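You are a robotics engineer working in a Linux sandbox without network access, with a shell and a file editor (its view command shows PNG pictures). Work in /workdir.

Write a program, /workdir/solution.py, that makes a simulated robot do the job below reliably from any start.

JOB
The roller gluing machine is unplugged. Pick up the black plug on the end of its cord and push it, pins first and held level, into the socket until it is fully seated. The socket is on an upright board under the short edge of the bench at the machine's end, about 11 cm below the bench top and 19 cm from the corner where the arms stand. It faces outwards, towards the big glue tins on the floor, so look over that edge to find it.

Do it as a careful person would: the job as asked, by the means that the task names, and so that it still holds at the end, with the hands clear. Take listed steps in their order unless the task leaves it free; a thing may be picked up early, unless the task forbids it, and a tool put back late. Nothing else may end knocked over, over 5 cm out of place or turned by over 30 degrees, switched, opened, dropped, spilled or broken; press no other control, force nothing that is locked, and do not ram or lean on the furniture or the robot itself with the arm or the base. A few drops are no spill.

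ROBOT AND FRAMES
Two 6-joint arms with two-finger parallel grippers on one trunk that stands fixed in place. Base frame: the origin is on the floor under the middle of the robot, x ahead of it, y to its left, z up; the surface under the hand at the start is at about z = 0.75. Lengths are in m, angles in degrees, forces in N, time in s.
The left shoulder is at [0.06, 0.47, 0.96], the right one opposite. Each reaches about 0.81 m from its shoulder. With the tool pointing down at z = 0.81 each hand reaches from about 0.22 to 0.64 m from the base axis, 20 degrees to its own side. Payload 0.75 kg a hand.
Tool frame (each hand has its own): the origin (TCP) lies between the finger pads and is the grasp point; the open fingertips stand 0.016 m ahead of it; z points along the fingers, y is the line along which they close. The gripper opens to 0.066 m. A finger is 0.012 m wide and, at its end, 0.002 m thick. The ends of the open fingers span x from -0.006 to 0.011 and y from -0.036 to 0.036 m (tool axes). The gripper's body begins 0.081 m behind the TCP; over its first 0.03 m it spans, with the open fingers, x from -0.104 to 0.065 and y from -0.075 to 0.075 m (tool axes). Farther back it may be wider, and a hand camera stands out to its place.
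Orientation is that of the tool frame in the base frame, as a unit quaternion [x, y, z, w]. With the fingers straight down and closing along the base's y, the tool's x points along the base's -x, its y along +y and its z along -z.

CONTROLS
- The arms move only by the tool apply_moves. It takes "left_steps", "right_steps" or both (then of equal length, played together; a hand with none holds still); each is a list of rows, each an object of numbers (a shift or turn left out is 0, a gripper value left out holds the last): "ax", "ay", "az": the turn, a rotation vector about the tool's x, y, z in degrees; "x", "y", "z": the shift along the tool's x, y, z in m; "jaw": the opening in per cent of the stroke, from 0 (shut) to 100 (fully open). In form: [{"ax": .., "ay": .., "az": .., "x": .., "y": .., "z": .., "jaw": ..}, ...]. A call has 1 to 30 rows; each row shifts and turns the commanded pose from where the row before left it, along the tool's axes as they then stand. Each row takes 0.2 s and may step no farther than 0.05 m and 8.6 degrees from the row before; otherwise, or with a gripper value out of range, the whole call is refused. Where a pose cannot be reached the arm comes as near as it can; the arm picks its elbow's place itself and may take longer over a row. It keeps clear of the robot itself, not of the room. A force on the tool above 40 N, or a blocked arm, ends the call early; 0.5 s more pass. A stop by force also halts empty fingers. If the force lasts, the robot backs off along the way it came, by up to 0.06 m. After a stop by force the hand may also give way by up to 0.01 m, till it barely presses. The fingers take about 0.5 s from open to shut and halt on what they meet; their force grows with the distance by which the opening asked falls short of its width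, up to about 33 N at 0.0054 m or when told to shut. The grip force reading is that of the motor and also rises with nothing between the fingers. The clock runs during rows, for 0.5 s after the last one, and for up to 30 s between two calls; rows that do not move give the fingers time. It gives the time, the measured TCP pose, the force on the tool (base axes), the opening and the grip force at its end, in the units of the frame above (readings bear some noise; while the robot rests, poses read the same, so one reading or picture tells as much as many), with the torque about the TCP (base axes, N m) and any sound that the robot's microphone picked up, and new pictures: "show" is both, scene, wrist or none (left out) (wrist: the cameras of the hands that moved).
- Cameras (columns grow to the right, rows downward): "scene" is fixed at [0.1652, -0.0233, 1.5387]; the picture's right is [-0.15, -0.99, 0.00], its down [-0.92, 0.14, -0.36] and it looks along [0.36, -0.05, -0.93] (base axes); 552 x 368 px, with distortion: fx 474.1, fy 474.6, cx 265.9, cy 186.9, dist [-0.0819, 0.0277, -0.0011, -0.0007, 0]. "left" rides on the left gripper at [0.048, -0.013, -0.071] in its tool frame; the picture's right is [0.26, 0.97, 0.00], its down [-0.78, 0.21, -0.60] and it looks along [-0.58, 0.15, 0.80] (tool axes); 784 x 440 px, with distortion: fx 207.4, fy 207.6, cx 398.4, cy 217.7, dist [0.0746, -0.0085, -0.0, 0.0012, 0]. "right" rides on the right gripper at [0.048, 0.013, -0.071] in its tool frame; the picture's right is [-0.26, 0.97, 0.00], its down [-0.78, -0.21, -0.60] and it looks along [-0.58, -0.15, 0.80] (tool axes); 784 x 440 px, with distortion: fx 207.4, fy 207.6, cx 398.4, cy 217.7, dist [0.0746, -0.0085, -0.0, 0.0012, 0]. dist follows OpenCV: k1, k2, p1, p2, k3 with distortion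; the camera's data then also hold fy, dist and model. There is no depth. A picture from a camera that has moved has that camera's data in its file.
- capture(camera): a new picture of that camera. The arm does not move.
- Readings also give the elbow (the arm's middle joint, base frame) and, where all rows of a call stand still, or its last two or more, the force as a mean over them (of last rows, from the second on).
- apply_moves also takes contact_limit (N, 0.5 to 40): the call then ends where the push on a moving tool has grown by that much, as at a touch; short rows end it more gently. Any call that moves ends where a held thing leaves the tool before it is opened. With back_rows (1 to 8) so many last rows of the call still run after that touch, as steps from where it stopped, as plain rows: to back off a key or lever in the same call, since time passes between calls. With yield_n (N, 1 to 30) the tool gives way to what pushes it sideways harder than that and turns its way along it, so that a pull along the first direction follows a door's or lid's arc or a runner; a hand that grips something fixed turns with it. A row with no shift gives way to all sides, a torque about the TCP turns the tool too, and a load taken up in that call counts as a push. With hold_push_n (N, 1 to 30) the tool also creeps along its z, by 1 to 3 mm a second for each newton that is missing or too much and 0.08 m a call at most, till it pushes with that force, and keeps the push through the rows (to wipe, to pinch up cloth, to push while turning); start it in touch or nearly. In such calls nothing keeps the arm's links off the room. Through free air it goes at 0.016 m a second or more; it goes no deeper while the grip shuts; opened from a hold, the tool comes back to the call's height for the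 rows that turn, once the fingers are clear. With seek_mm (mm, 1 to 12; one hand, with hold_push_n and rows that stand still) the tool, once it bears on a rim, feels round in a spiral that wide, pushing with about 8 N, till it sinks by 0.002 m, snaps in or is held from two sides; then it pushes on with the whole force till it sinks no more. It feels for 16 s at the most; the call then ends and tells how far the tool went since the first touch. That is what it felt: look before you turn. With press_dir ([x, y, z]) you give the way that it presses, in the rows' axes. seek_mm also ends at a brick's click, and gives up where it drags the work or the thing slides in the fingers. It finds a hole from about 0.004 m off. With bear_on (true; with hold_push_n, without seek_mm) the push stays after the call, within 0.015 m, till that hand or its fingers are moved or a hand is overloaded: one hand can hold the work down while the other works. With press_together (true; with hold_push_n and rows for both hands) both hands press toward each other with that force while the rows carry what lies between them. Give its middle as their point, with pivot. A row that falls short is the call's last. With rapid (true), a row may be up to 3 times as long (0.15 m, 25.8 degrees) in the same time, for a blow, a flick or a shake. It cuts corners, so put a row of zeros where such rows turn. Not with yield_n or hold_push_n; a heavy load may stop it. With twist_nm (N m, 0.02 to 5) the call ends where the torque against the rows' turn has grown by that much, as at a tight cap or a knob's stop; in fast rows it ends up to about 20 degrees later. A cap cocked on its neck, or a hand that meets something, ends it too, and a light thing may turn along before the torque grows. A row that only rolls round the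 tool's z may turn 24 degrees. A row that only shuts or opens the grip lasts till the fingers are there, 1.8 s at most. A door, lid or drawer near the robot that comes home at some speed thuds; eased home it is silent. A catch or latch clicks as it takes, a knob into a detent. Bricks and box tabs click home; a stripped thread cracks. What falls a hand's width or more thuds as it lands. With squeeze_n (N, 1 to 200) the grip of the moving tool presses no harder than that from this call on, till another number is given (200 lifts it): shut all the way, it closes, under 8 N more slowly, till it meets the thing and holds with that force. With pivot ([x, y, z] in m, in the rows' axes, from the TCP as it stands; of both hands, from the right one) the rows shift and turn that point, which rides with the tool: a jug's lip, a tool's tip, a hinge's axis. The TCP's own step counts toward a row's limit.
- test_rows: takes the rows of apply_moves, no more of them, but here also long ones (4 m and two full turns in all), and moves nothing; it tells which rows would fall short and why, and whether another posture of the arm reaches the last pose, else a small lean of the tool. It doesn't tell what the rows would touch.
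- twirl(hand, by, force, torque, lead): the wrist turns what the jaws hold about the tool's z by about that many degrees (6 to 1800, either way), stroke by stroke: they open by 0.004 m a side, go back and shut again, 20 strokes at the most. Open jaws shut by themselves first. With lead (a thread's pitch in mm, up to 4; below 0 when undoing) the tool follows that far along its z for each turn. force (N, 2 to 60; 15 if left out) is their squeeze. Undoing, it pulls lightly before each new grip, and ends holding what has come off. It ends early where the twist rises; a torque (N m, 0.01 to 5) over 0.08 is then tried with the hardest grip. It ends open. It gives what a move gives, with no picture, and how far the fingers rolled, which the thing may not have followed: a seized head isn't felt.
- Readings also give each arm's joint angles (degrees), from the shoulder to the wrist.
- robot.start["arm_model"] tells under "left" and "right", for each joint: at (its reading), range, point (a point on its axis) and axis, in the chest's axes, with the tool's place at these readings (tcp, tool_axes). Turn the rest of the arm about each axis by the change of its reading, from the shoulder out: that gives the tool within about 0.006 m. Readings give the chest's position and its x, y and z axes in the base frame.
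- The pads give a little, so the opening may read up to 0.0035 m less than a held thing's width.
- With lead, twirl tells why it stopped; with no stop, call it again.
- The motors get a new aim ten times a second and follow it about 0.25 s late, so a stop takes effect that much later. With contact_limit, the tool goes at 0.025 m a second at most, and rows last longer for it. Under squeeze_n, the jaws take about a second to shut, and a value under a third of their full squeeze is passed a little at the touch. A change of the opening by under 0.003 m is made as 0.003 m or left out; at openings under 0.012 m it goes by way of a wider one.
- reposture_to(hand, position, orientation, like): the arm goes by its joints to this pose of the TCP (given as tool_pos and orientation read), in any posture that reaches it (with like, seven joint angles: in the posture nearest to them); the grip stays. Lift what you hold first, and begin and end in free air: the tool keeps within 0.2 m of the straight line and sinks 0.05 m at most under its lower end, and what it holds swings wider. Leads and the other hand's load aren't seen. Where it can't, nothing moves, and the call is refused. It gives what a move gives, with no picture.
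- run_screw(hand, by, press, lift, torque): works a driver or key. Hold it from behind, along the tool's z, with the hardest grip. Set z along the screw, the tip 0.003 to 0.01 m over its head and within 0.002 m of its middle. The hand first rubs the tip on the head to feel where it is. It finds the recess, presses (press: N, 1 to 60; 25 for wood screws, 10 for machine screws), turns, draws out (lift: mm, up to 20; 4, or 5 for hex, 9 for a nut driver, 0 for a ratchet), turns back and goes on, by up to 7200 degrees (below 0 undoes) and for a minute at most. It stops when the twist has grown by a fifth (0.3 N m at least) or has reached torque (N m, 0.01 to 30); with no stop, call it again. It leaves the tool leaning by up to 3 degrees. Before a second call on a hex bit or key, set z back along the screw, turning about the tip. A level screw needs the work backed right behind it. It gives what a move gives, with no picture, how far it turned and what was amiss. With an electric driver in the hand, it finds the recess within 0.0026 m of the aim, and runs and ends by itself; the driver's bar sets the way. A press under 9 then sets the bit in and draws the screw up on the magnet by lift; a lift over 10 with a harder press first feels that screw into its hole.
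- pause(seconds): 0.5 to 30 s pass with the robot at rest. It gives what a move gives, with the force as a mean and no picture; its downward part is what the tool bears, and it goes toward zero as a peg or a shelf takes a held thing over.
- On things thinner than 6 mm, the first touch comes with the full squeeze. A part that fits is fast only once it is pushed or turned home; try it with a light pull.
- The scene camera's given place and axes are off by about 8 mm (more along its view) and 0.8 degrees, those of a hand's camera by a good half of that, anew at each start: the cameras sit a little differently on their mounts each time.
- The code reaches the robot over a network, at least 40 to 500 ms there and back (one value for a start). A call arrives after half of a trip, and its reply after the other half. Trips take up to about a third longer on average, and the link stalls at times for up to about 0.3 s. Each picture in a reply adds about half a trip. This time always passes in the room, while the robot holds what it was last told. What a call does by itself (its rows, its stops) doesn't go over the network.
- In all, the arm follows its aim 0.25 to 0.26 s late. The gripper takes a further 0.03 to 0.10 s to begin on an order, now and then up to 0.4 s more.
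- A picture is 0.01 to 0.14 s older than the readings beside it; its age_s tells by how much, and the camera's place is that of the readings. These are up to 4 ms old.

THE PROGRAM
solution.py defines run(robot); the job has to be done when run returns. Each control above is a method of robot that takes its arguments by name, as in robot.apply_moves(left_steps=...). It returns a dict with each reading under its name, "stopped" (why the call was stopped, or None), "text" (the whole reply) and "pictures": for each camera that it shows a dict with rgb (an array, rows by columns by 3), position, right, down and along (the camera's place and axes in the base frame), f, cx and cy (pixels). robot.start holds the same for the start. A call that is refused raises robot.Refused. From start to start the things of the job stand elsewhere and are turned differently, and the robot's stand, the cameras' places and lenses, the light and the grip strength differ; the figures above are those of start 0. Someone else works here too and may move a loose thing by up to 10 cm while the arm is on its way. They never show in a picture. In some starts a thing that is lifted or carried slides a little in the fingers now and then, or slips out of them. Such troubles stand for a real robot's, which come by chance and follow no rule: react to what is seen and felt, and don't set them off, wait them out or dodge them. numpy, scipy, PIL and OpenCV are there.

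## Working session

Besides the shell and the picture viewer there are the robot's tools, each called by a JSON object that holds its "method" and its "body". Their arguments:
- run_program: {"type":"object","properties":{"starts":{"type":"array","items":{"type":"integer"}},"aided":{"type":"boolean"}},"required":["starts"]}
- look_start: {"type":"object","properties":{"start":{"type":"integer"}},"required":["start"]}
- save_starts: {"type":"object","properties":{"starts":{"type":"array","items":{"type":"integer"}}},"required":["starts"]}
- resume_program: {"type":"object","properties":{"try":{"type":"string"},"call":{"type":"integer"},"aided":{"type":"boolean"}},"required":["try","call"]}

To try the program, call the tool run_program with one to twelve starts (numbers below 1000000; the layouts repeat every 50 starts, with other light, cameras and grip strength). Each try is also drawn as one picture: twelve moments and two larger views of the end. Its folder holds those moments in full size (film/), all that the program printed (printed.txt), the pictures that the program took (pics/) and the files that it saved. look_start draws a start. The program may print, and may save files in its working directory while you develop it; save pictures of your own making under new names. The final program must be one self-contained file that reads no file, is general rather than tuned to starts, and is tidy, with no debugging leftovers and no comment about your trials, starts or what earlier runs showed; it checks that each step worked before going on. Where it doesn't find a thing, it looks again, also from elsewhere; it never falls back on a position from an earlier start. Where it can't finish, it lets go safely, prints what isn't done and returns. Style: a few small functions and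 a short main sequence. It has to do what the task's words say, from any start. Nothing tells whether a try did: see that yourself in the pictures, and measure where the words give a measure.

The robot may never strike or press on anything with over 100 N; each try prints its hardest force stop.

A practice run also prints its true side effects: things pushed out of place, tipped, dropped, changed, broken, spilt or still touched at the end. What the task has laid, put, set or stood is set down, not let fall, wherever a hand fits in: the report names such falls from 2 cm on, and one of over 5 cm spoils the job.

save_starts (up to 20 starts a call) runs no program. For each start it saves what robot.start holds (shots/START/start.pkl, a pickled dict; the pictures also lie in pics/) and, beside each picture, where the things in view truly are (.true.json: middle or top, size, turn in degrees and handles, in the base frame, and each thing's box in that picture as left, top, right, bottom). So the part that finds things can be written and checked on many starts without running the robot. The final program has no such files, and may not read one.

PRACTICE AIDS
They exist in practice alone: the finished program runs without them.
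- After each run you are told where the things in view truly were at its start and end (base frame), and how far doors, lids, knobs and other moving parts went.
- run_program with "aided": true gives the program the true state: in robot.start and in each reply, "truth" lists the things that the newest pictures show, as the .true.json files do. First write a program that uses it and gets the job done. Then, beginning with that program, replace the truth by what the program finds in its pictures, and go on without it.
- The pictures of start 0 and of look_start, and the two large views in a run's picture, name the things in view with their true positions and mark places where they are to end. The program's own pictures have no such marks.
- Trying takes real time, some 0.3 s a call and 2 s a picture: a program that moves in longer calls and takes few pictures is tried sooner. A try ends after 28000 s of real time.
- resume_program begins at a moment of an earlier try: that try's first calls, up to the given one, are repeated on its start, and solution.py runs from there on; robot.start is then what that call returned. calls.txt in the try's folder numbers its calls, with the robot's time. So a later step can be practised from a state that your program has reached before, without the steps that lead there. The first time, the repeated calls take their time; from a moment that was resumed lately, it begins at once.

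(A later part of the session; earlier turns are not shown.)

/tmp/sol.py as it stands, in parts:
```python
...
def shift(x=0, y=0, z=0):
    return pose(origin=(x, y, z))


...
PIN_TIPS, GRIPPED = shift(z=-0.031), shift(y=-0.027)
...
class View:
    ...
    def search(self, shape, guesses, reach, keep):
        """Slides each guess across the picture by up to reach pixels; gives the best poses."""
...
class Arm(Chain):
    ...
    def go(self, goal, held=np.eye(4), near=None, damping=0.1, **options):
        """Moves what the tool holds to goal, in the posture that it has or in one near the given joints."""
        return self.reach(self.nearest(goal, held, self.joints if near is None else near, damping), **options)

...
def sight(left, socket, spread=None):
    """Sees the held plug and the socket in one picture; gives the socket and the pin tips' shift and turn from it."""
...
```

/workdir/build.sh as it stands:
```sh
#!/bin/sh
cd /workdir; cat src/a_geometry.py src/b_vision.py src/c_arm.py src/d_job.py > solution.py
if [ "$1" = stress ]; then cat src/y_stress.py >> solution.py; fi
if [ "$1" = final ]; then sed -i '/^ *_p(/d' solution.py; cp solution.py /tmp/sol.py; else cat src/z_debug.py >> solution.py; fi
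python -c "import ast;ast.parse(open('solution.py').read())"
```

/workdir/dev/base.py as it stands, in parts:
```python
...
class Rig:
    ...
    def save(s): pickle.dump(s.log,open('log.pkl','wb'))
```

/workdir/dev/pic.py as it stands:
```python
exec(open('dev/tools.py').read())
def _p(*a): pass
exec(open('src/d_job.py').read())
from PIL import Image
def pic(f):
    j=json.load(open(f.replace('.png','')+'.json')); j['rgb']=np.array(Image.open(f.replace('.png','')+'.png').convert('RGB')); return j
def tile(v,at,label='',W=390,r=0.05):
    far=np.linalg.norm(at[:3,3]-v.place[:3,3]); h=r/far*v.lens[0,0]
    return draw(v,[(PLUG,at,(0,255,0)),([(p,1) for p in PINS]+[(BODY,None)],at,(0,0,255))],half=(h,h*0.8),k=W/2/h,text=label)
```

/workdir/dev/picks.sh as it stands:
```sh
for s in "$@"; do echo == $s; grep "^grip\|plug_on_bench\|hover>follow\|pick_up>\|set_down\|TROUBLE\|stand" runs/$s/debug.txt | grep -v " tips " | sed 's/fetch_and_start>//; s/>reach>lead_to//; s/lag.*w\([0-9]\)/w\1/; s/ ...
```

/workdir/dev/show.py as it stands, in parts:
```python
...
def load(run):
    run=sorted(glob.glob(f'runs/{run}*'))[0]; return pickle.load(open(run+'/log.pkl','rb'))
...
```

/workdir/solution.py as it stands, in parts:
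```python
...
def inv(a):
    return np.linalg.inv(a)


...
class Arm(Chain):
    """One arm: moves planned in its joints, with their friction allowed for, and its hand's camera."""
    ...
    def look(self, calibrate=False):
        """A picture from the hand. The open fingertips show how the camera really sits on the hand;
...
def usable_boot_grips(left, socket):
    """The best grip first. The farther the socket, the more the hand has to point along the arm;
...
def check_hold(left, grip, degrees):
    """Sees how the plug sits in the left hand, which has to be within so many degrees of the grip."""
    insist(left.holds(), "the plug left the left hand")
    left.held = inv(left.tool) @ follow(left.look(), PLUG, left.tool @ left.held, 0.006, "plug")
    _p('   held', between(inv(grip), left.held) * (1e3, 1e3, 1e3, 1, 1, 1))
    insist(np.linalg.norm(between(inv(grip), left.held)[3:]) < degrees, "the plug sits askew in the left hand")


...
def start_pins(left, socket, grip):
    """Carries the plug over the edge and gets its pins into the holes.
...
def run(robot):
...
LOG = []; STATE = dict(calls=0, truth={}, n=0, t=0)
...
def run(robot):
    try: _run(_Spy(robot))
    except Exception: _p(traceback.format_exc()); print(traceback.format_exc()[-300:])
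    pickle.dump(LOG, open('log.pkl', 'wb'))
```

View /tmp/z.png

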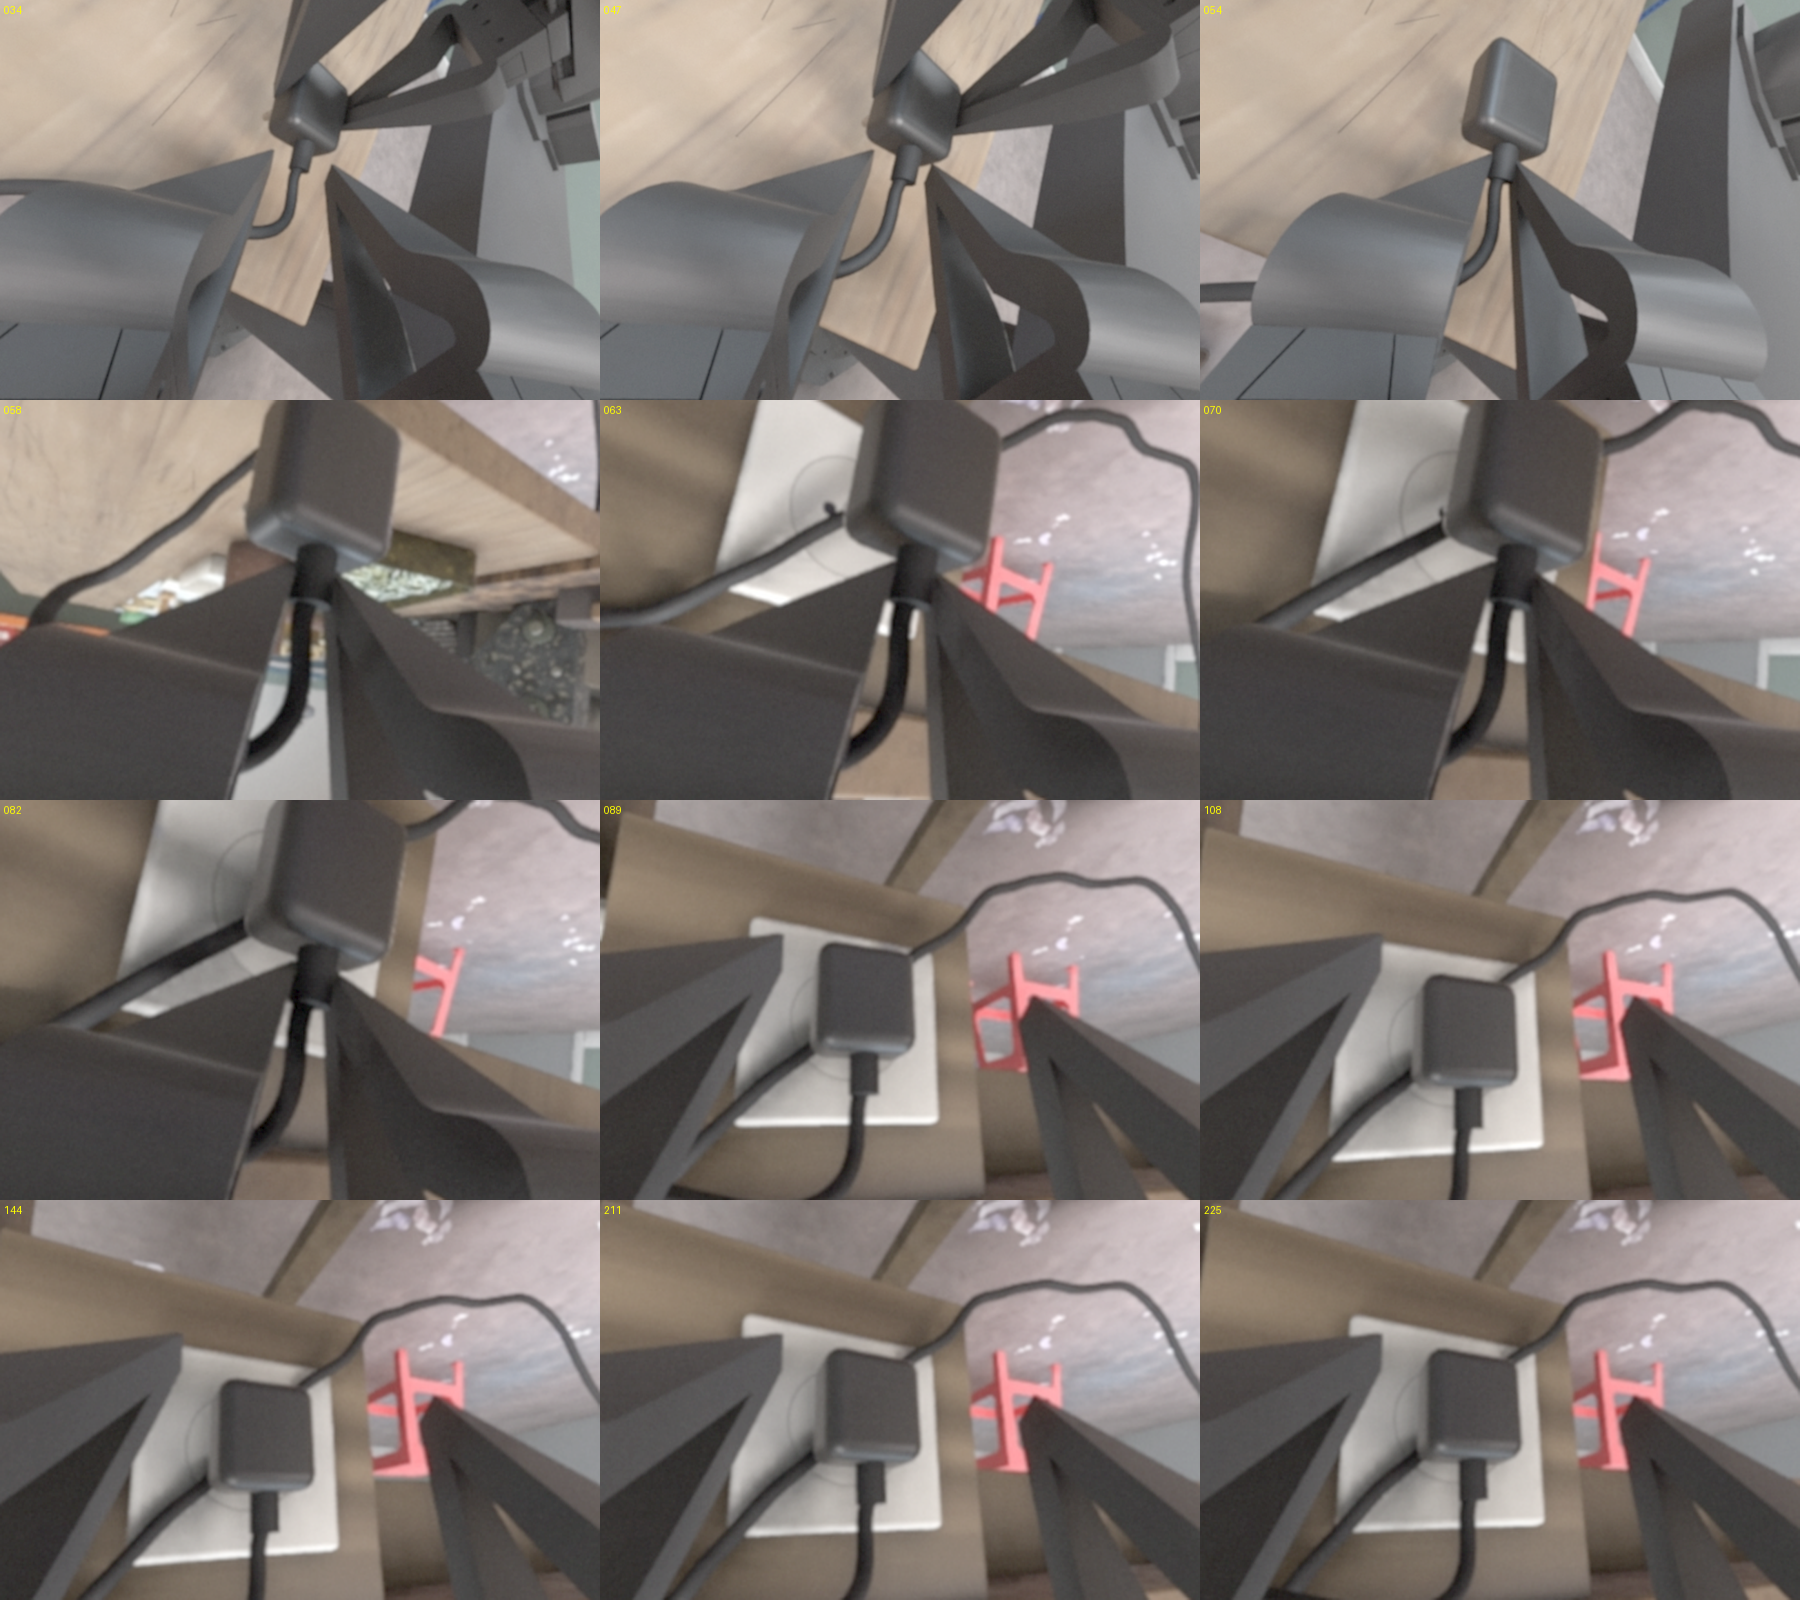

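```bash
cd /workdir && head -12 dev/cords.py dev/cordtest.py dev/lastpics.py | cut -c1-180; ls -d runs/*/pics | wc -l; python - <<'E'
from PIL import Image, ImageDraw
import numpy as np,glob
ds=sorted(glob.glob('runs/07[0-2]_start*'))
W,H=300,200
o=Image.new('RGB',(6*W,5*H))
for i,d in enumerate(ds):
    f=sorted(glob.glob(d+'/pics/*_left.png'))[-1]
    im=Image.open(f).convert('RGB').crop((130,40,670,400))
    a=(np.asarray(im.resize((W,H),Image.LANCZOS))/255.)**0.6*255
    im=Image.fromarray(a.astype('uint8')); ImageDraw.Draw(im).text((4,4),d[5:],fill='red'); o.paste(im,(W*(i%6),H*(i//6)))
o.save('/tmp/z.png')
E
```

```text
==> dev/cords.py <==
exec(open('dev/pic.py').read())
I=[]
for n in map(int,sys.argv[1:]):
    d=f'shots/{n}'; f=glob.glob(d+'/pics/*scene.true.json')[0]; T=json.load(open(f)); T=T if isinstance(T,list) else T.get('things',T)
    t=[x for x in T if x['name']=='roller gluing machine plug'][0]
    v=View(pickle.load(open(d+'/start.pkl','rb'))['pictures']['scene'])
    I.append(draw(v,[],centre=v.pixels([t['centre']])[0],half=(80,80),k=2,text=f"{n} yaw {t['yaw']} tilt {t['tilt']}"))
mont(I,6,w=320)

==> dev/cordtest.py <==
exec(open('dev/pic.py').read())
def view(e):
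    v=View(e['picture'],e['place']); v.hidden=np.unpackbits(e['hidden'])[:v.grey.size].reshape(v.grey.shape); return v
L,BEND,K=map(float,sys.argv[1:4])
CORDS=np.array([[(x*s*s,-30-L*s,z*s*s) for s in np.linspace(0,1,20)] for x,z in itertools.product(np.linspace(-BEND,BEND,13),repeat=2)])*MM
def cord(view,plug):
    size=int(K*MM*view.lens[0,0]/between(view.place,plug)[2])|1
    thin=np.minimum(cv2.morphologyEx(np.log(cv2.GaussianBlur(view.grey,(0,0),0.8)+12),cv2.MORPH_BLACKHAT,np.ones((size,size))),0.4)/0.4*(view.hidden==0)
    return [cv2.remap(np.float32(thin),np.float32(view.pixels(carry(at,CORDS.reshape(-1,3))).reshape(len(CORDS),-1,2)),None,cv2.INTER_LINEAR).mean(1).max() for at in (plug,plug@tur
R={k:[] for k in ('scene','surveys','hovers')};I=[]
for f in sorted(glob.glob('dev/cases/*')):
    c=pickle.load(open(f,'rb')); t=c['scene'][0]['truth']

==> dev/lastpics.py <==
import sys,glob
from PIL import Image, ImageDraw
runs=[r for p in sys.argv[2:] for r in sorted(glob.glob(f'runs/{p}_start*'))]
back=int(sys.argv[1])
W,H=280,230; C=6
im=Image.new('RGB',(W*C,H*((len(runs)+C-1)//C)))
for k,r in enumerate(runs):
    f=sorted(glob.glob(r+'/pics/*_left.png'))[-back]
    a=Image.open(f).crop((240,70,590,358)).resize((W,H),Image.LANCZOS).rotate(180)
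    a=a.point(lambda v:int(255*(v/255)**0.7))
    ImageDraw.Draw(a).text((5,5),r[5:],fill=(255,0,0))
    im.paste(a,(W*(k%C),H*(k//C)))
36
```

View /tmp/z.png

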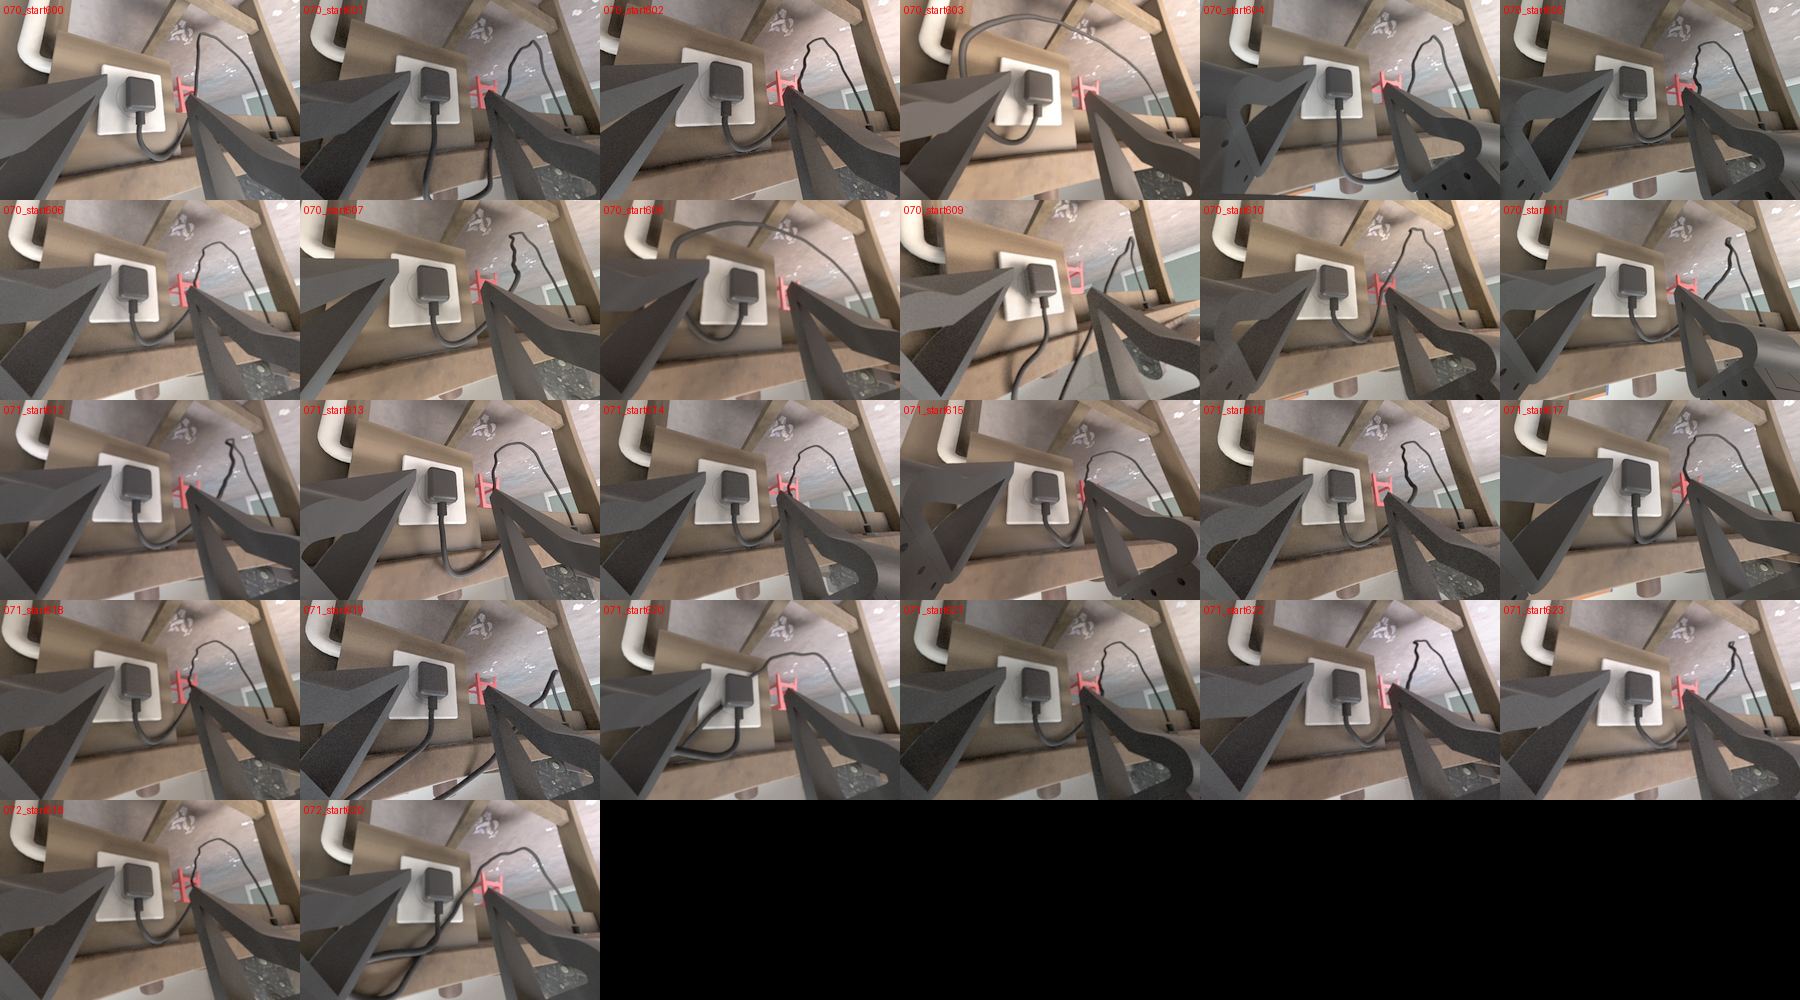

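```bash
cd /workdir && cat runs/071_start620/pics/054_left.json | head -c 900; echo; cat src/x_setdown.py; ls runs/071_start620/film; sed -n '36,56p' runs/071_start620/calls.txt | tr '\n' ';'; grep -l "ckpt" -r dev src* *.py* 2>/dev/null | head; python - <<'E'
from PIL import Image, ImageDraw
import numpy as np,glob,json
ds=['071_start620','072_start620','070_start603','070_start608','071_start619','070_start609','070_start600']
W,H=448,251
o=Image.new('RGB',(4*W,7*H))
for j,d in enumerate(ds):
    fs=sorted(glob.glob('runs/'+d+'/pics/*_left.png'))
    ps=[json.load(open(f[:-3]+'json')) for f in fs]
    k=max(i for i,p in enumerate(ps) if p['position'][2]>0.78)
    for i,f in enumerate(fs[k-1:k+3]):
        im=Image.open(f).convert('RGB')
        if i: im=im.rotate(180)
        a=(np.asarray(im.resize((W,H),Image.LANCZOS))/255.)**0.6*255
        im=Image.fromarray(a.astype('uint8')); ImageDraw.Draw(im).text((4,4),f[5:],fill='red'); o.paste(im,(W*i,H*j))
o.save('/tmp/z.png')
E
```

```text
{"position": [0.3658, -0.0056, 0.8772], "right": [-0.7305, -0.4329, 0.5281], "down": [-0.5778, 0.8041, -0.14], "along": [-0.3641, -0.4074, -0.8375], "f": 207.4, "cx": 398.4, "cy": 217.7, "fy": 207.6, "dist": [0.0746, -0.0085, -0.0, 0.0012, 0], "model": "radial", "age_s": 0.041}


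# ======== PRACTICE ONLY: the first round aims beside the holes, to exercise the left hand's set-down
_start_pins, _good = start_pins, ENTRIES
ENTRIES = np.array([(4, 0), (4, 0)]) * MM
def start_pins(*a):
    global ENTRIES
    try: return _start_pins(*a)
    finally: ENTRIES = _good
00_0s.png
01_24s.png
02_47s.png
03_64s.png
04_86s.png
05_102s.png
06_126s.png
07_149s.png
08_176s.png
09_209s.png
10_260s.png
11_303s.png
36 66.6 s apply_moves;37 67.9 s apply_moves;38 68.8 s apply_moves;39 70.7 s apply_moves;40 72.2 s apply_moves;41 73.3 s apply_moves;42 77.3 s apply_moves;43 78.2 s apply_moves;44 80.1 s apply_moves;45 86.4 s apply_moves;46 87.3 s apply_moves;47 91.6 s apply_moves;48 92.6 s apply_moves;49 94.5 s apply_moves;50 95.4 s apply_moves;51 96.8 s apply_moves;52 97.7 s apply_moves;53 99.0 s apply_moves;54 100.0 s apply_moves;55 101.1 s apply_moves;56 102.0 s apply_moves;src/z_debug.py
src_024/z_debug.py
src_025/z_debug.py
src_030/z_debug.py
src_031/z_debug.py
src_034/z_debug.py
src_036/z_debug.py
src_039/z_debug.py
src_042/z_debug.py
src_043/z_debug.py
```

View /tmp/z.png

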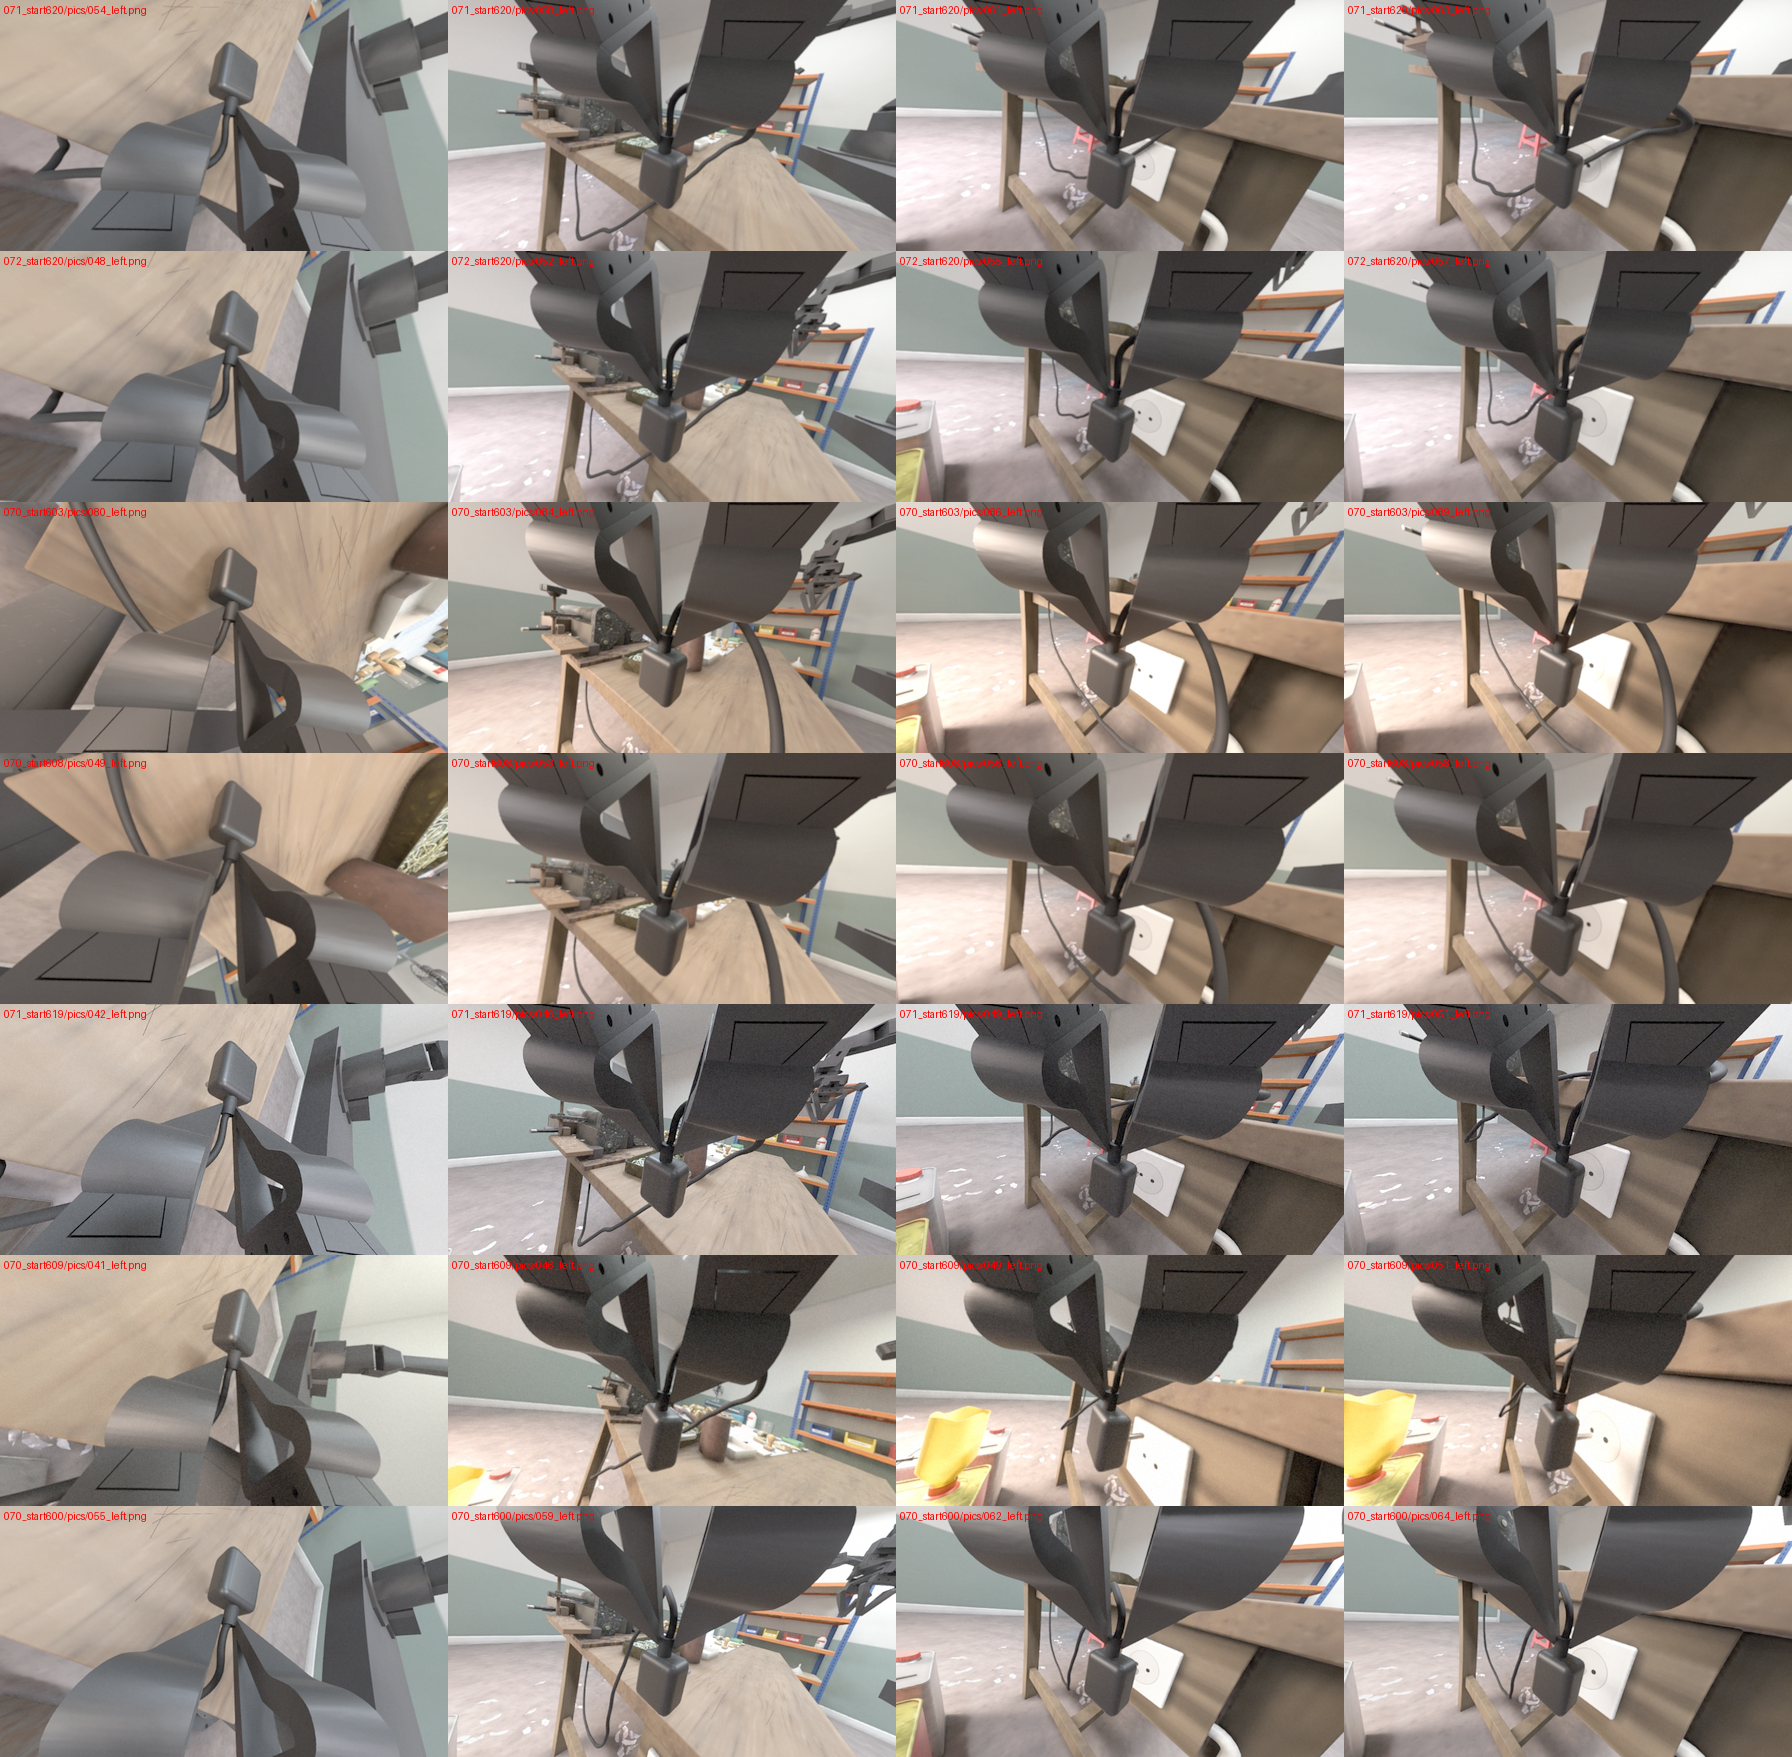

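```bash
cd /workdir && python - <<'E'
import glob,json,re,numpy as np
np.set_printoptions(precision=1,suppress=True,linewidth=200)
out=[]
for n in range(40):
    f=glob.glob(f'shots/{n}/pics/*scene.true.json')
    if not f: continue
    T=json.load(open(f[0])); T=T if isinstance(T,list) else T.get('things',T)
    p=[t for t in T if t['name'].endswith('plug')][0]; s=[t for t in T if t['name']=='socket'][0]
    out.append((p['yaw'],n,round(p['centre'][0]-s['centre'][0],2),round(p['centre'][1]-s['centre'][1],2),s['centre'][:2]))
for o in sorted(out):
    if -170<o[0]<-10: print(o)
D=[]
for f in sorted(glob.glob('runs/0[5-7]*_start*/debug.txt')):
    L=open(f).read().split('\n')
    for i,l in enumerate(L):
        if 'start_pins>check_hold' in l:
            m=[x for x in L[i:i+14] if 'sight>follow socket' in x]
            if m: D.append(list(map(float,re.search(r' d \[([^\]]*)\]',m[0]).group(1).split())))
D=np.array(D); print(len(D)); print(D.mean(0),D.std(0),D.min(0),D.max(0),sep='\n'); print(np.percentile(D[:,2],[1,5,50,95,99]))
E
grep -E 'start_pins' runs/072_start620/debug.txt | head -14 | sed -E 's/fetch_and_start>//; s/>reach>lead_to//; s/ +/ /g' | cut -c1-200; cat dev/pic.py | head -30
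```

```text
(-167.0, 17, -0.04, -0.07, [0.43, -0.002])
(-163.0, 13, -0.08, -0.13, [0.48, 0.048])
(-157.0, 26, 0.01, -0.18, [0.48, 0.048])
(-153.0, 30, -0.08, -0.01, [0.48, -0.002])
(-141.0, 39, -0.1, -0.1, [0.43, -0.002])
(-125.0, 4, 0.03, -0.1, [0.48, 0.048])
(-123.0, 1, 0.01, -0.08, [0.48, -0.002])
(-99.0, 19, -0.06, -0.11, [0.48, -0.002])
(-85.0, 9, -0.01, -0.08, [0.53, -0.052])
(-84.0, 20, -0.12, -0.07, [0.43, -0.002])
(-55.0, 3, -0.04, -0.06, [0.48, -0.002])
(-54.0, 8, -0.08, -0.04, [0.48, -0.002])
(-11.0, 34, -0.04, -0.04, [0.48, -0.002])
137
[4.  2.4 1.7 0.9 0.5 0.4]
[9.1 8.2 6.5 2.  1.2 1.2]
[-17.7 -24.5 -10.6  -7.2  -3.9  -3.5]
[19.3 18.8 33.8  5.5  3.6  5.4]
[-9.8 -6.6 -0.1 14.1 14.8]
 c39 start_pins left p[339. -54.7 867.1] q[52.7 35.2 95.7 95.6 29. 87.1] lag[-0.1 -1.7 -0. 0.3 0.4 -0.5] w9.5 F[ 5.2 -6.8 -9.8] {'stride': 0.02}
 c40 start_pins left p[420.7 84.5 876.1] q[ 42.7 21.7 110.9 79.9 11.3 -94.5] lag[-0.1 -1.4 0.4 1.6 -0.2 -2.2] w9.5 F[ 11.7 -10.5 -8.7] {'stride': 0.02}
c41 t77 #19 start_pins>check_hold>follow plug 0.66 at [425.5 78. 835.1] [-109.9 -85.8 -109.8] d [-3. -0.2 0.7 -0.1 0.1 1.2] (0.1s) T[430. 69. 838.] y1.0 t94
 c42 start_pins>go left p[416.3 107.8 703.7] q[ 40.1 45.4 106.9 117. 15.5 -136.3] lag[-0.2 0.8 -0.6 -0.8 0.2 0.6] w9.5 F[-8.5 6.8 8.5] {'stride': 0.012}
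c43 t82 #20 start_pins>sight>plug_in_fingers plug 0.80 at [416.1 105.4 661.1] [ 29.8 -83.2 30.3] d [ 0.2 0.6 -0.4 0.7 -1.4 0.3] (0.1s) T[425. 93. 668.] y1.0 t88
c43 t82 #21 start_pins>sight>follow socket 0.89 at [418.8 13.1 628.7] [-25.4 -86.8 -24.3] d [ 2. -10.9 -1.5 0.1 0.7 -0.2] (0.1s) 
 c44 start_pins>go left p[415.5 77.2 686.7] q[ 43.3 50.3 102.3 131.3 16.4 -149.7] lag[ 0.2 0.7 -0.5 0.8 0.3 -0.6] w9.5 F[-6.8 7.8 8.8] {'stride': 0.012}
c45 t85 #22 start_pins>sight>plug_in_fingers plug 0.83 at [417.4 73.2 644.3] [ 5.1 -85.8 6.7] d [ 0.2 0.3 -0.2 0.5 -0.5 0.1] (0.1s) T[429. 61. 652.] y0.0 t90
c45 t85 #23 start_pins>sight>follow socket 0.85 at [416.4 11.9 628.7] [-14.6 -86.7 -12.6] d [-2.4 -0.1 -1.3 0.3 0.9 0.5] (0.1s) 
 c46 start_pins>go left p[414.4 59.9 677.4] q[ 45.2 52.8 98.9 134. 15.3 -151.4] lag[ 0.1 0.7 -0.4 0.6 0.3 -0.6] w9.5 F[-6.1 10.5 8.1] {'stride': 0.012}
c47 t87 #24 start_pins>sight>plug_in_fingers plug 0.82 at [416.7 55.9 635. ] [ -4.9 -85.8 -2.6] d [ 0.1 0.2 -0.1 0.5 -0.1 0.2] (0.1s) T[428. 44. 643.] y-1.0 t90
c47 t87 #25 start_pins>sight>follow socket 0.81 at [416.6 11.8 630.1] [-18.7 -87.3 -16.5] d [ 0.2 -1.4 -0. -0.6 0.2 -0.1] (0.1s) 
 c48 start_pins>line_up>go left p[415.5 54.5 673.9] q[ 45.5 53.9 97.7 135.6 15.8 -152.8] lag[ 0.1 0.9 -0.5 0.2 0.9 -0.1] w9.5 F[-6.1 10.8 9. ] {'stride': 0.01}
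c49 t89 #26 start_pins>line_up>sight>plug_in_fingers plug 0.80 at [417.8 50.7 631.5] [ -2.4 -86.2 0.3] d [ 0.1 0.2 -0.1 0.5 0.2 0.6] (0.1s) T[430. 39. 640.] y-1.0 t90
exec(open('dev/tools.py').read())
def _p(*a): pass
exec(open('src/d_job.py').read())
from PIL import Image
def pic(f):
    j=json.load(open(f.replace('.png','')+'.json')); j['rgb']=np.array(Image.open(f.replace('.png','')+'.png').convert('RGB')); return j
def tile(v,at,label='',W=390,r=0.05):
    far=np.linalg.norm(at[:3,3]-v.place[:3,3]); h=r/far*v.lens[0,0]
    return draw(v,[(PLUG,at,(0,255,0)),([(p,1) for p in PINS]+[(BODY,None)],at,(0,0,255))],half=(h,h*0.8),k=W/2/h,text=label)
```

{"method": "save_starts", "body": {"starts": [620]}}

```text
shots/620: start.pkl, pics/000_scene.true.json, pics/000_right.true.json, pics/000_left.true.json
```

```bash
cd /workdir && cat > dev/resume.py <<'E'
# builds solution.py for a resumed try that begins with the plug in the left hand:  python dev/resume.py START LOGRUN BODYFILE
import sys,pickle,subprocess,numpy as np
from scipy.spatial.transform import Rotation
start,logrun,body=sys.argv[1:4]
S=pickle.load(open(f'shots/{start}/start.pkl','rb')); LOG=pickle.load(open(f'runs/{logrun}/log.pkl','rb'))
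e=[e for e in LOG if 'check_hold' in e['who']][0]; r=e['reply']
tool=np.eye(4); tool[:3,:3]=Rotation.from_quat(r['left_orientation']).as_matrix(); tool[:3,3]=r['left_tool_pos']
mount=np.linalg.inv(tool)@e['place']
socket=max([e for e in LOG if 'find_socket' in e['who'] and e['name']=='socket'][:3],key=lambda e:e['score'])['at']
subprocess.run(['./build.sh'])
def plain(x):
    if isinstance(x,dict): return {k:plain(v) for k,v in x.items()}
    return np.asarray(x).tolist()
open('solution.py','a').write(f'''
def _run(robot):
    robot.start = dict(robot.start); robot.start.setdefault("arm_model", {plain(S['arm_model'])!r})
    robot.start["pictures"] = dict(left=dict(rgb=0), right=dict(rgb=0))
    left, right = Arm(robot, "left"), Arm(robot, "right")
    left.other, right.other = right, left
    left.mount = np.array({mount.tolist()!r}); socket = np.array({socket.tolist()!r})
    grip = usable_boot_grips(left, socket)[0]
    left.held = left.first_held = inv(grip); left.taken_at = left.joints
'''+open(body).read())
E
cat > /tmp/body0.py <<'E'
    left.sent = left.joints + (0.1, 0.6, -0.4, 0, 0, 0)
    check_hold(left, grip, 15)
    socket = start_pins(left, socket, grip)
    left.look()
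E
grep -E 'take_boot>take>|fetch>reach|fetch>check_hold' runs/072_start620/debug.txt | cut -c1-220; python dev/resume.py 620 072_start620 /tmp/body0.py
```

```text
  c34 fetch_and_start>fetch>take_boot>take>grip left p[333.4 -43.1 805.5] q[52.4 41.3 95.8 96.3 29.1 86.1] lag[ 0.2  0.7 -0.1  0.2  0.3  0. ] w9.5 F[-3.9  7.9  5.2] {'jaw': 0, 'rest': 2}
  c37 fetch_and_start>fetch>reach>lead_to right p[ 330.8 -451.9 1004.6] q[  3.5 -16.6 118.2   0.5  76.7   3. ] lag[ 0.3 -0.9  0.1 -0.5  0.7  1. ] w66.0 F[12.9  1.8  1.3] 
c38 t68 #18 fetch_and_start>fetch>check_hold>follow plug 0.86 at [343.2 -84.1 800.3] [-161.9    2.3    6.7] d [ 0.2  0.3 -0.8  0.9 -3.  -1.2] (0.1s) T[353. -83. 801.] y-161.0 t5
```

{"method": "resume_program", "body": {"try": "071_start620", "call": 42, "aided": true}}

```text
start 620: the program ran to its end; ended at 132 s after 39 calls; force stops 0; side effects: gluer plug is still touched; gluer cord is still touched; picture: runs/074_start620/film.png
truly, at the start (base frame, m): roller gluing machine plug middle [0.31, -0.077, 0.769], turned -84.0 degrees; socket middle [0.43, -0.002, 0.64], turned -180.0 degrees; wooden mallet middle [0.694, -0.316, 0.804], turned 151.0 degrees; white work tray middle [0.565, -0.385, 0.765], turned 90.0 degrees; tangle of rubber bands middle [0.659, -0.285, 0.769], turned 105.0 degrees; tangle of rubber bands middle [0.637, -0.204, 0.769], turned 105.0 degrees; glue pot lid middle [0.72, -0.409, 0.834], turned 90.0 degrees; tangle of rubber bands middle [0.615, -0.12, 0.769], turned 105.0 degrees; rubber band tin middle [0.666, -0.195, 0.769], turned 105.0 degrees; tangle of rubber bands middle [0.717, -0.269, 0.769], turned 105.0 degrees; tangle of rubber bands middle [0.695, -0.187, 0.769], turned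 105.0 degrees; yellow glue pot middle [0.72, -0.409, 0.793], turned 90.0 degrees; yellow pull ring middle [0.671, -0.459, 0.752], turned 98.0 degrees; roller gluing machine cord middle [0.501, -0.002, 0.67]; tangle of rubber bands middle [0.673, -0.105, 0.769], turned 105.0 degrees; batch card middle [0.552, -0.57, 0.759], turned 99.0 degrees
truly, at the end (base frame, m): roller gluing machine plug middle [0.429, 0.022, 0.639], turned 3.0 degrees; socket middle [0.43, -0.002, 0.64], turned -180.0 degrees; roller gluing machine cord middle [0.539, 0.003, 0.602]; tangle of rubber bands middle [0.615, -0.12, 0.769], turned 105.0 degrees; tangle of rubber bands middle [0.673, -0.105, 0.769], turned 105.0 degrees; tangle of rubber bands middle [0.637, -0.204, 0.769], turned 105.0 degrees; rubber band tin middle [0.666, -0.195, 0.769], turned 105.0 degrees; white work tray middle [0.565, -0.385, 0.765], turned 90.0 degrees; batch card middle [0.552, -0.57, 0.759], turned 99.0 degrees; glued block of batch cards middle [0.548, -0.575, 0.755], turned 92.0 degrees; tangle of rubber bands middle [0.695, -0.187, 0.769], turned 105.0 degrees; wooden mallet middle [0.694, -0.316, 0.804], turned 151.0 degrees; rubber stamp middle [0.545, -0.7, 0.79], turned 90.0 degrees; tangle of rubber bands middle [0.659, -0.285, 0.769], turned 105.0 degrees; leather strip middle [0.753, -0.214, 0.751], turned 108.0 degrees; leather strip middle [0.777, -0.186, 0.751], turned 116.0 degrees
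```

```bash
cd /workdir && cat > dev/seq.py <<'E'
# python dev/seq.py N run...   the first N left pictures under the bench, upright
import sys,glob,json,numpy as np
from PIL import Image, ImageDraw
N=int(sys.argv[1]); ds=[d for p in sys.argv[2:] for d in sorted(glob.glob(f'runs/{p}*'))]
W=1800//N; H=W*3//4
o=Image.new('RGB',(N*W,len(ds)*H))
for j,d in enumerate(ds):
    fs=sorted(glob.glob(d+'/pics/*_left.png'))
    fs=[f for f in fs if json.load(open(f[:-3]+'json'))['down'][2]>0.5]
    for i,f in enumerate(fs[:N-1]+fs[-1:]):
        im=Image.open(f).convert('RGB').crop((200,50,600,350)).rotate(180)
        a=(np.asarray(im.resize((W,H),Image.LANCZOS))/255.)**0.6*255
        im=Image.fromarray(a.astype('uint8')); ImageDraw.Draw(im).text((4,4),f[5:-9],fill='red'); o.paste(im,(W*i,H*j))
o.save('/tmp/z.png')
E
python dev/seq.py 5 074; ls runs | tail -4; head -20 runs/074_start620/debug.txt | cut -c1-190
```

```text
071_start623
072_start618
072_start620
074_start620
c1 t78 #0 check_hold>follow plug 0.86 at [348.5 -82.7 800.8] [-158.4    4.     2.3] d [-0.9  0.1 -0.5  2.8 -6.9  1.8] (0.1s) T[359. -83. 802.] y-158.0 t6
   held [-1.   0.  -0.5  2.8 -6.9  1.8]
  c2 start_pins>reach>lead_to left p[344.  -54.8 869.2] q[ 53.2  34.8  97.7 106.6  27.   76.3] lag[ 0.1 -1.9 -0.6 -1.2  0.3  1.5] w9.5 F[ 3.5 -8.  -8.8] {'stride': 0.02}
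  c3 start_pins>reach>lead_to left p[425.2  86.3 877.4] q[  40.9   22.2  110.2   81.    15.  -102.2] lag[ 0.1 -1.2 -0.3 -1.4 -0.4  1.3] w9.5 F[12.3 -9.5 -8.2] {'stride': 0.02}
c4 t87 #1 start_pins>check_hold>follow plug 0.69 at [431.   78.8 836.8] [-96.  -84.5 -97.5] d [-0.2  0.3 -0.7  0.7 -1.2  0.5] (0.1s) T[436.  71. 841.] y2.0 t94
   held [-1.3  0.6 -0.8  3.6 -7.9  2.2]
  c5 start_pins>go>reach>lead_to left p[416.6 110.7 704.9] q[  37.8   45.8  107.1  112.2   20.6 -139.5] lag[ 0.1  0.7 -0.8 -0.5  0.   0.7] w9.5 F[-8.   5.7  8.3] {'stride': 0.012}
   pads 0.73 [ 0.   0.1 -0.3 -0.4 -0.  -0.5]
c6 t92 #2 start_pins>sight>plug_in_fingers plug 0.74 at [417.1 106.5 663.7] [ 25.6 -85.4  27.2] d [ 0.1 -0.4 -0.2 -0.4  0.1  0.5] (0.1s) T[427.  95. 671.] y0.0 t90
c6 t92 #3 start_pins>sight>follow socket 0.81 at [418.3  13.3 628. ] [-26.8 -87.1 -25.5] d [  1.4 -10.2  -1.3  -0.2   0.9  -0.2] (0.1s) 
   tips [ -2.6 -30.6  63.6   1.4  -0.3   2.7] T64/90
  c7 start_pins>go>reach>lead_to left p[417.2  81.7 687.7] q[  41.1   50.5  102.2  120.7   19.7 -146.2] lag[ 0.3  1.  -0.9  0.2 -0.1 -0.2] w9.5 F[-6.8  7.9  8. ] {'stride': 0.012}
   pads 0.74 [ 0.1  0.  -0.1  0.1  0.   0.1]
c8 t95 #4 start_pins>sight>plug_in_fingers plug 0.75 at [419.5  76.5 646.6] [  1.  -86.3   3.3] d [ 0.1  0.  -0.1  0.5  0.8  0.8] (0.1s) T[430.  65. 655.] y0.0 t90
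c8 t95 #5 start_pins>sight>follow socket 0.78 at [417.3  12.8 629.4] [-23.1 -87.5 -21.6] d [-0.9 -1.4 -0.5 -0.3  0.1  0.3] (0.1s) 
   tips [  0.6 -14.2  33.5   0.9   0.2   0.4] T34/90
  c9 start_pins>go>reach>lead_to left p[414.9  66.  675.5] q[  42.9   53.4   99.2  124.5   19.5 -148.3] lag[ 0.2  0.9 -1.  -0.7 -0.2  0.7] w9.5 F[-6.3  8.7  9.4] {'stride': 0.012}
   pads 0.73 [ 0.   0.1  0.1 -0.2 -0.  -0.4]
c10 t98 #6 start_pins>sight>plug_in_fingers plug 0.74 at [417.5  60.1 634. ] [ -0.7 -86.5   0.8] d [ 0.3  0.3 -0.4  0.8  0.1  0.8] (0.1s) T[428.  49. 643.] y0.0 t91
c10 t98 #7 start_pins>sight>follow socket 0.76 at [417.2  11.9 629.4] [-24.2 -87.4 -22.7] d [-0.1 -0.1 -0.9  0.1  0.1 -0.1] (0.1s) 
```

View /tmp/z.png

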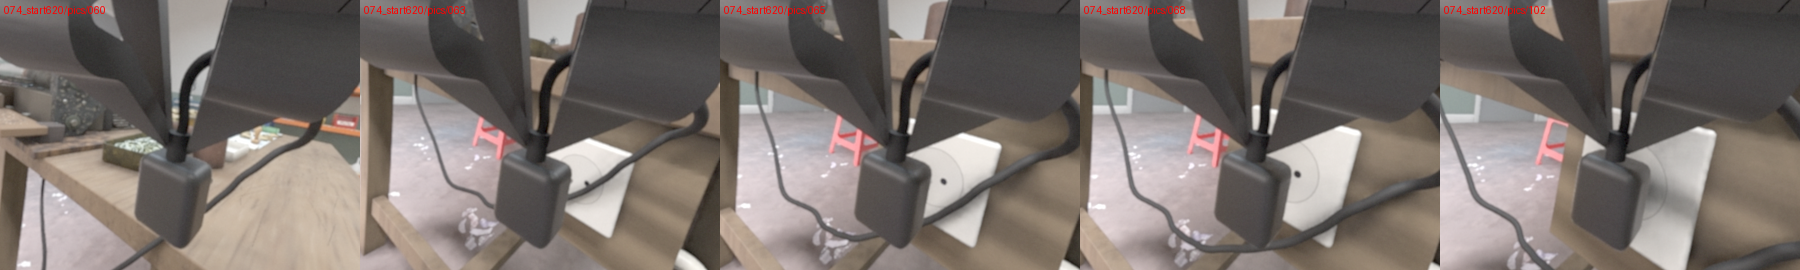

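```bash
cd /workdir && cat > /tmp/body1.py <<'E'
    left.sent = left.joints + (0.2, 0.9, -0.9, 0, 0, 0)
    check_hold(left, grip, 15)
    socket, miss = sight(left, shift(-0.001, -0.002, 0.01) @ socket, 0.015)
    left.go(socket @ shift(0, -0.04, 0.11), left.held @ PIN_TIPS, stride=0.012)
    left.look(); robot.pause(seconds=4); left.look(); robot.pause(seconds=4); left.look()
    for rise, gap, spread in ((0.04, 0.06, 0.03), (0.015, 0.03, 0.01), (0.005, 0.014, 0.01)):
        left.go(socket @ shift(0, -rise, gap), left.held @ PIN_TIPS, stride=0.012)
        socket, miss = sight(left, socket, spread)
E
python dev/resume.py 620 072_start620 /tmp/body1.py
```

```text
(no output)
```

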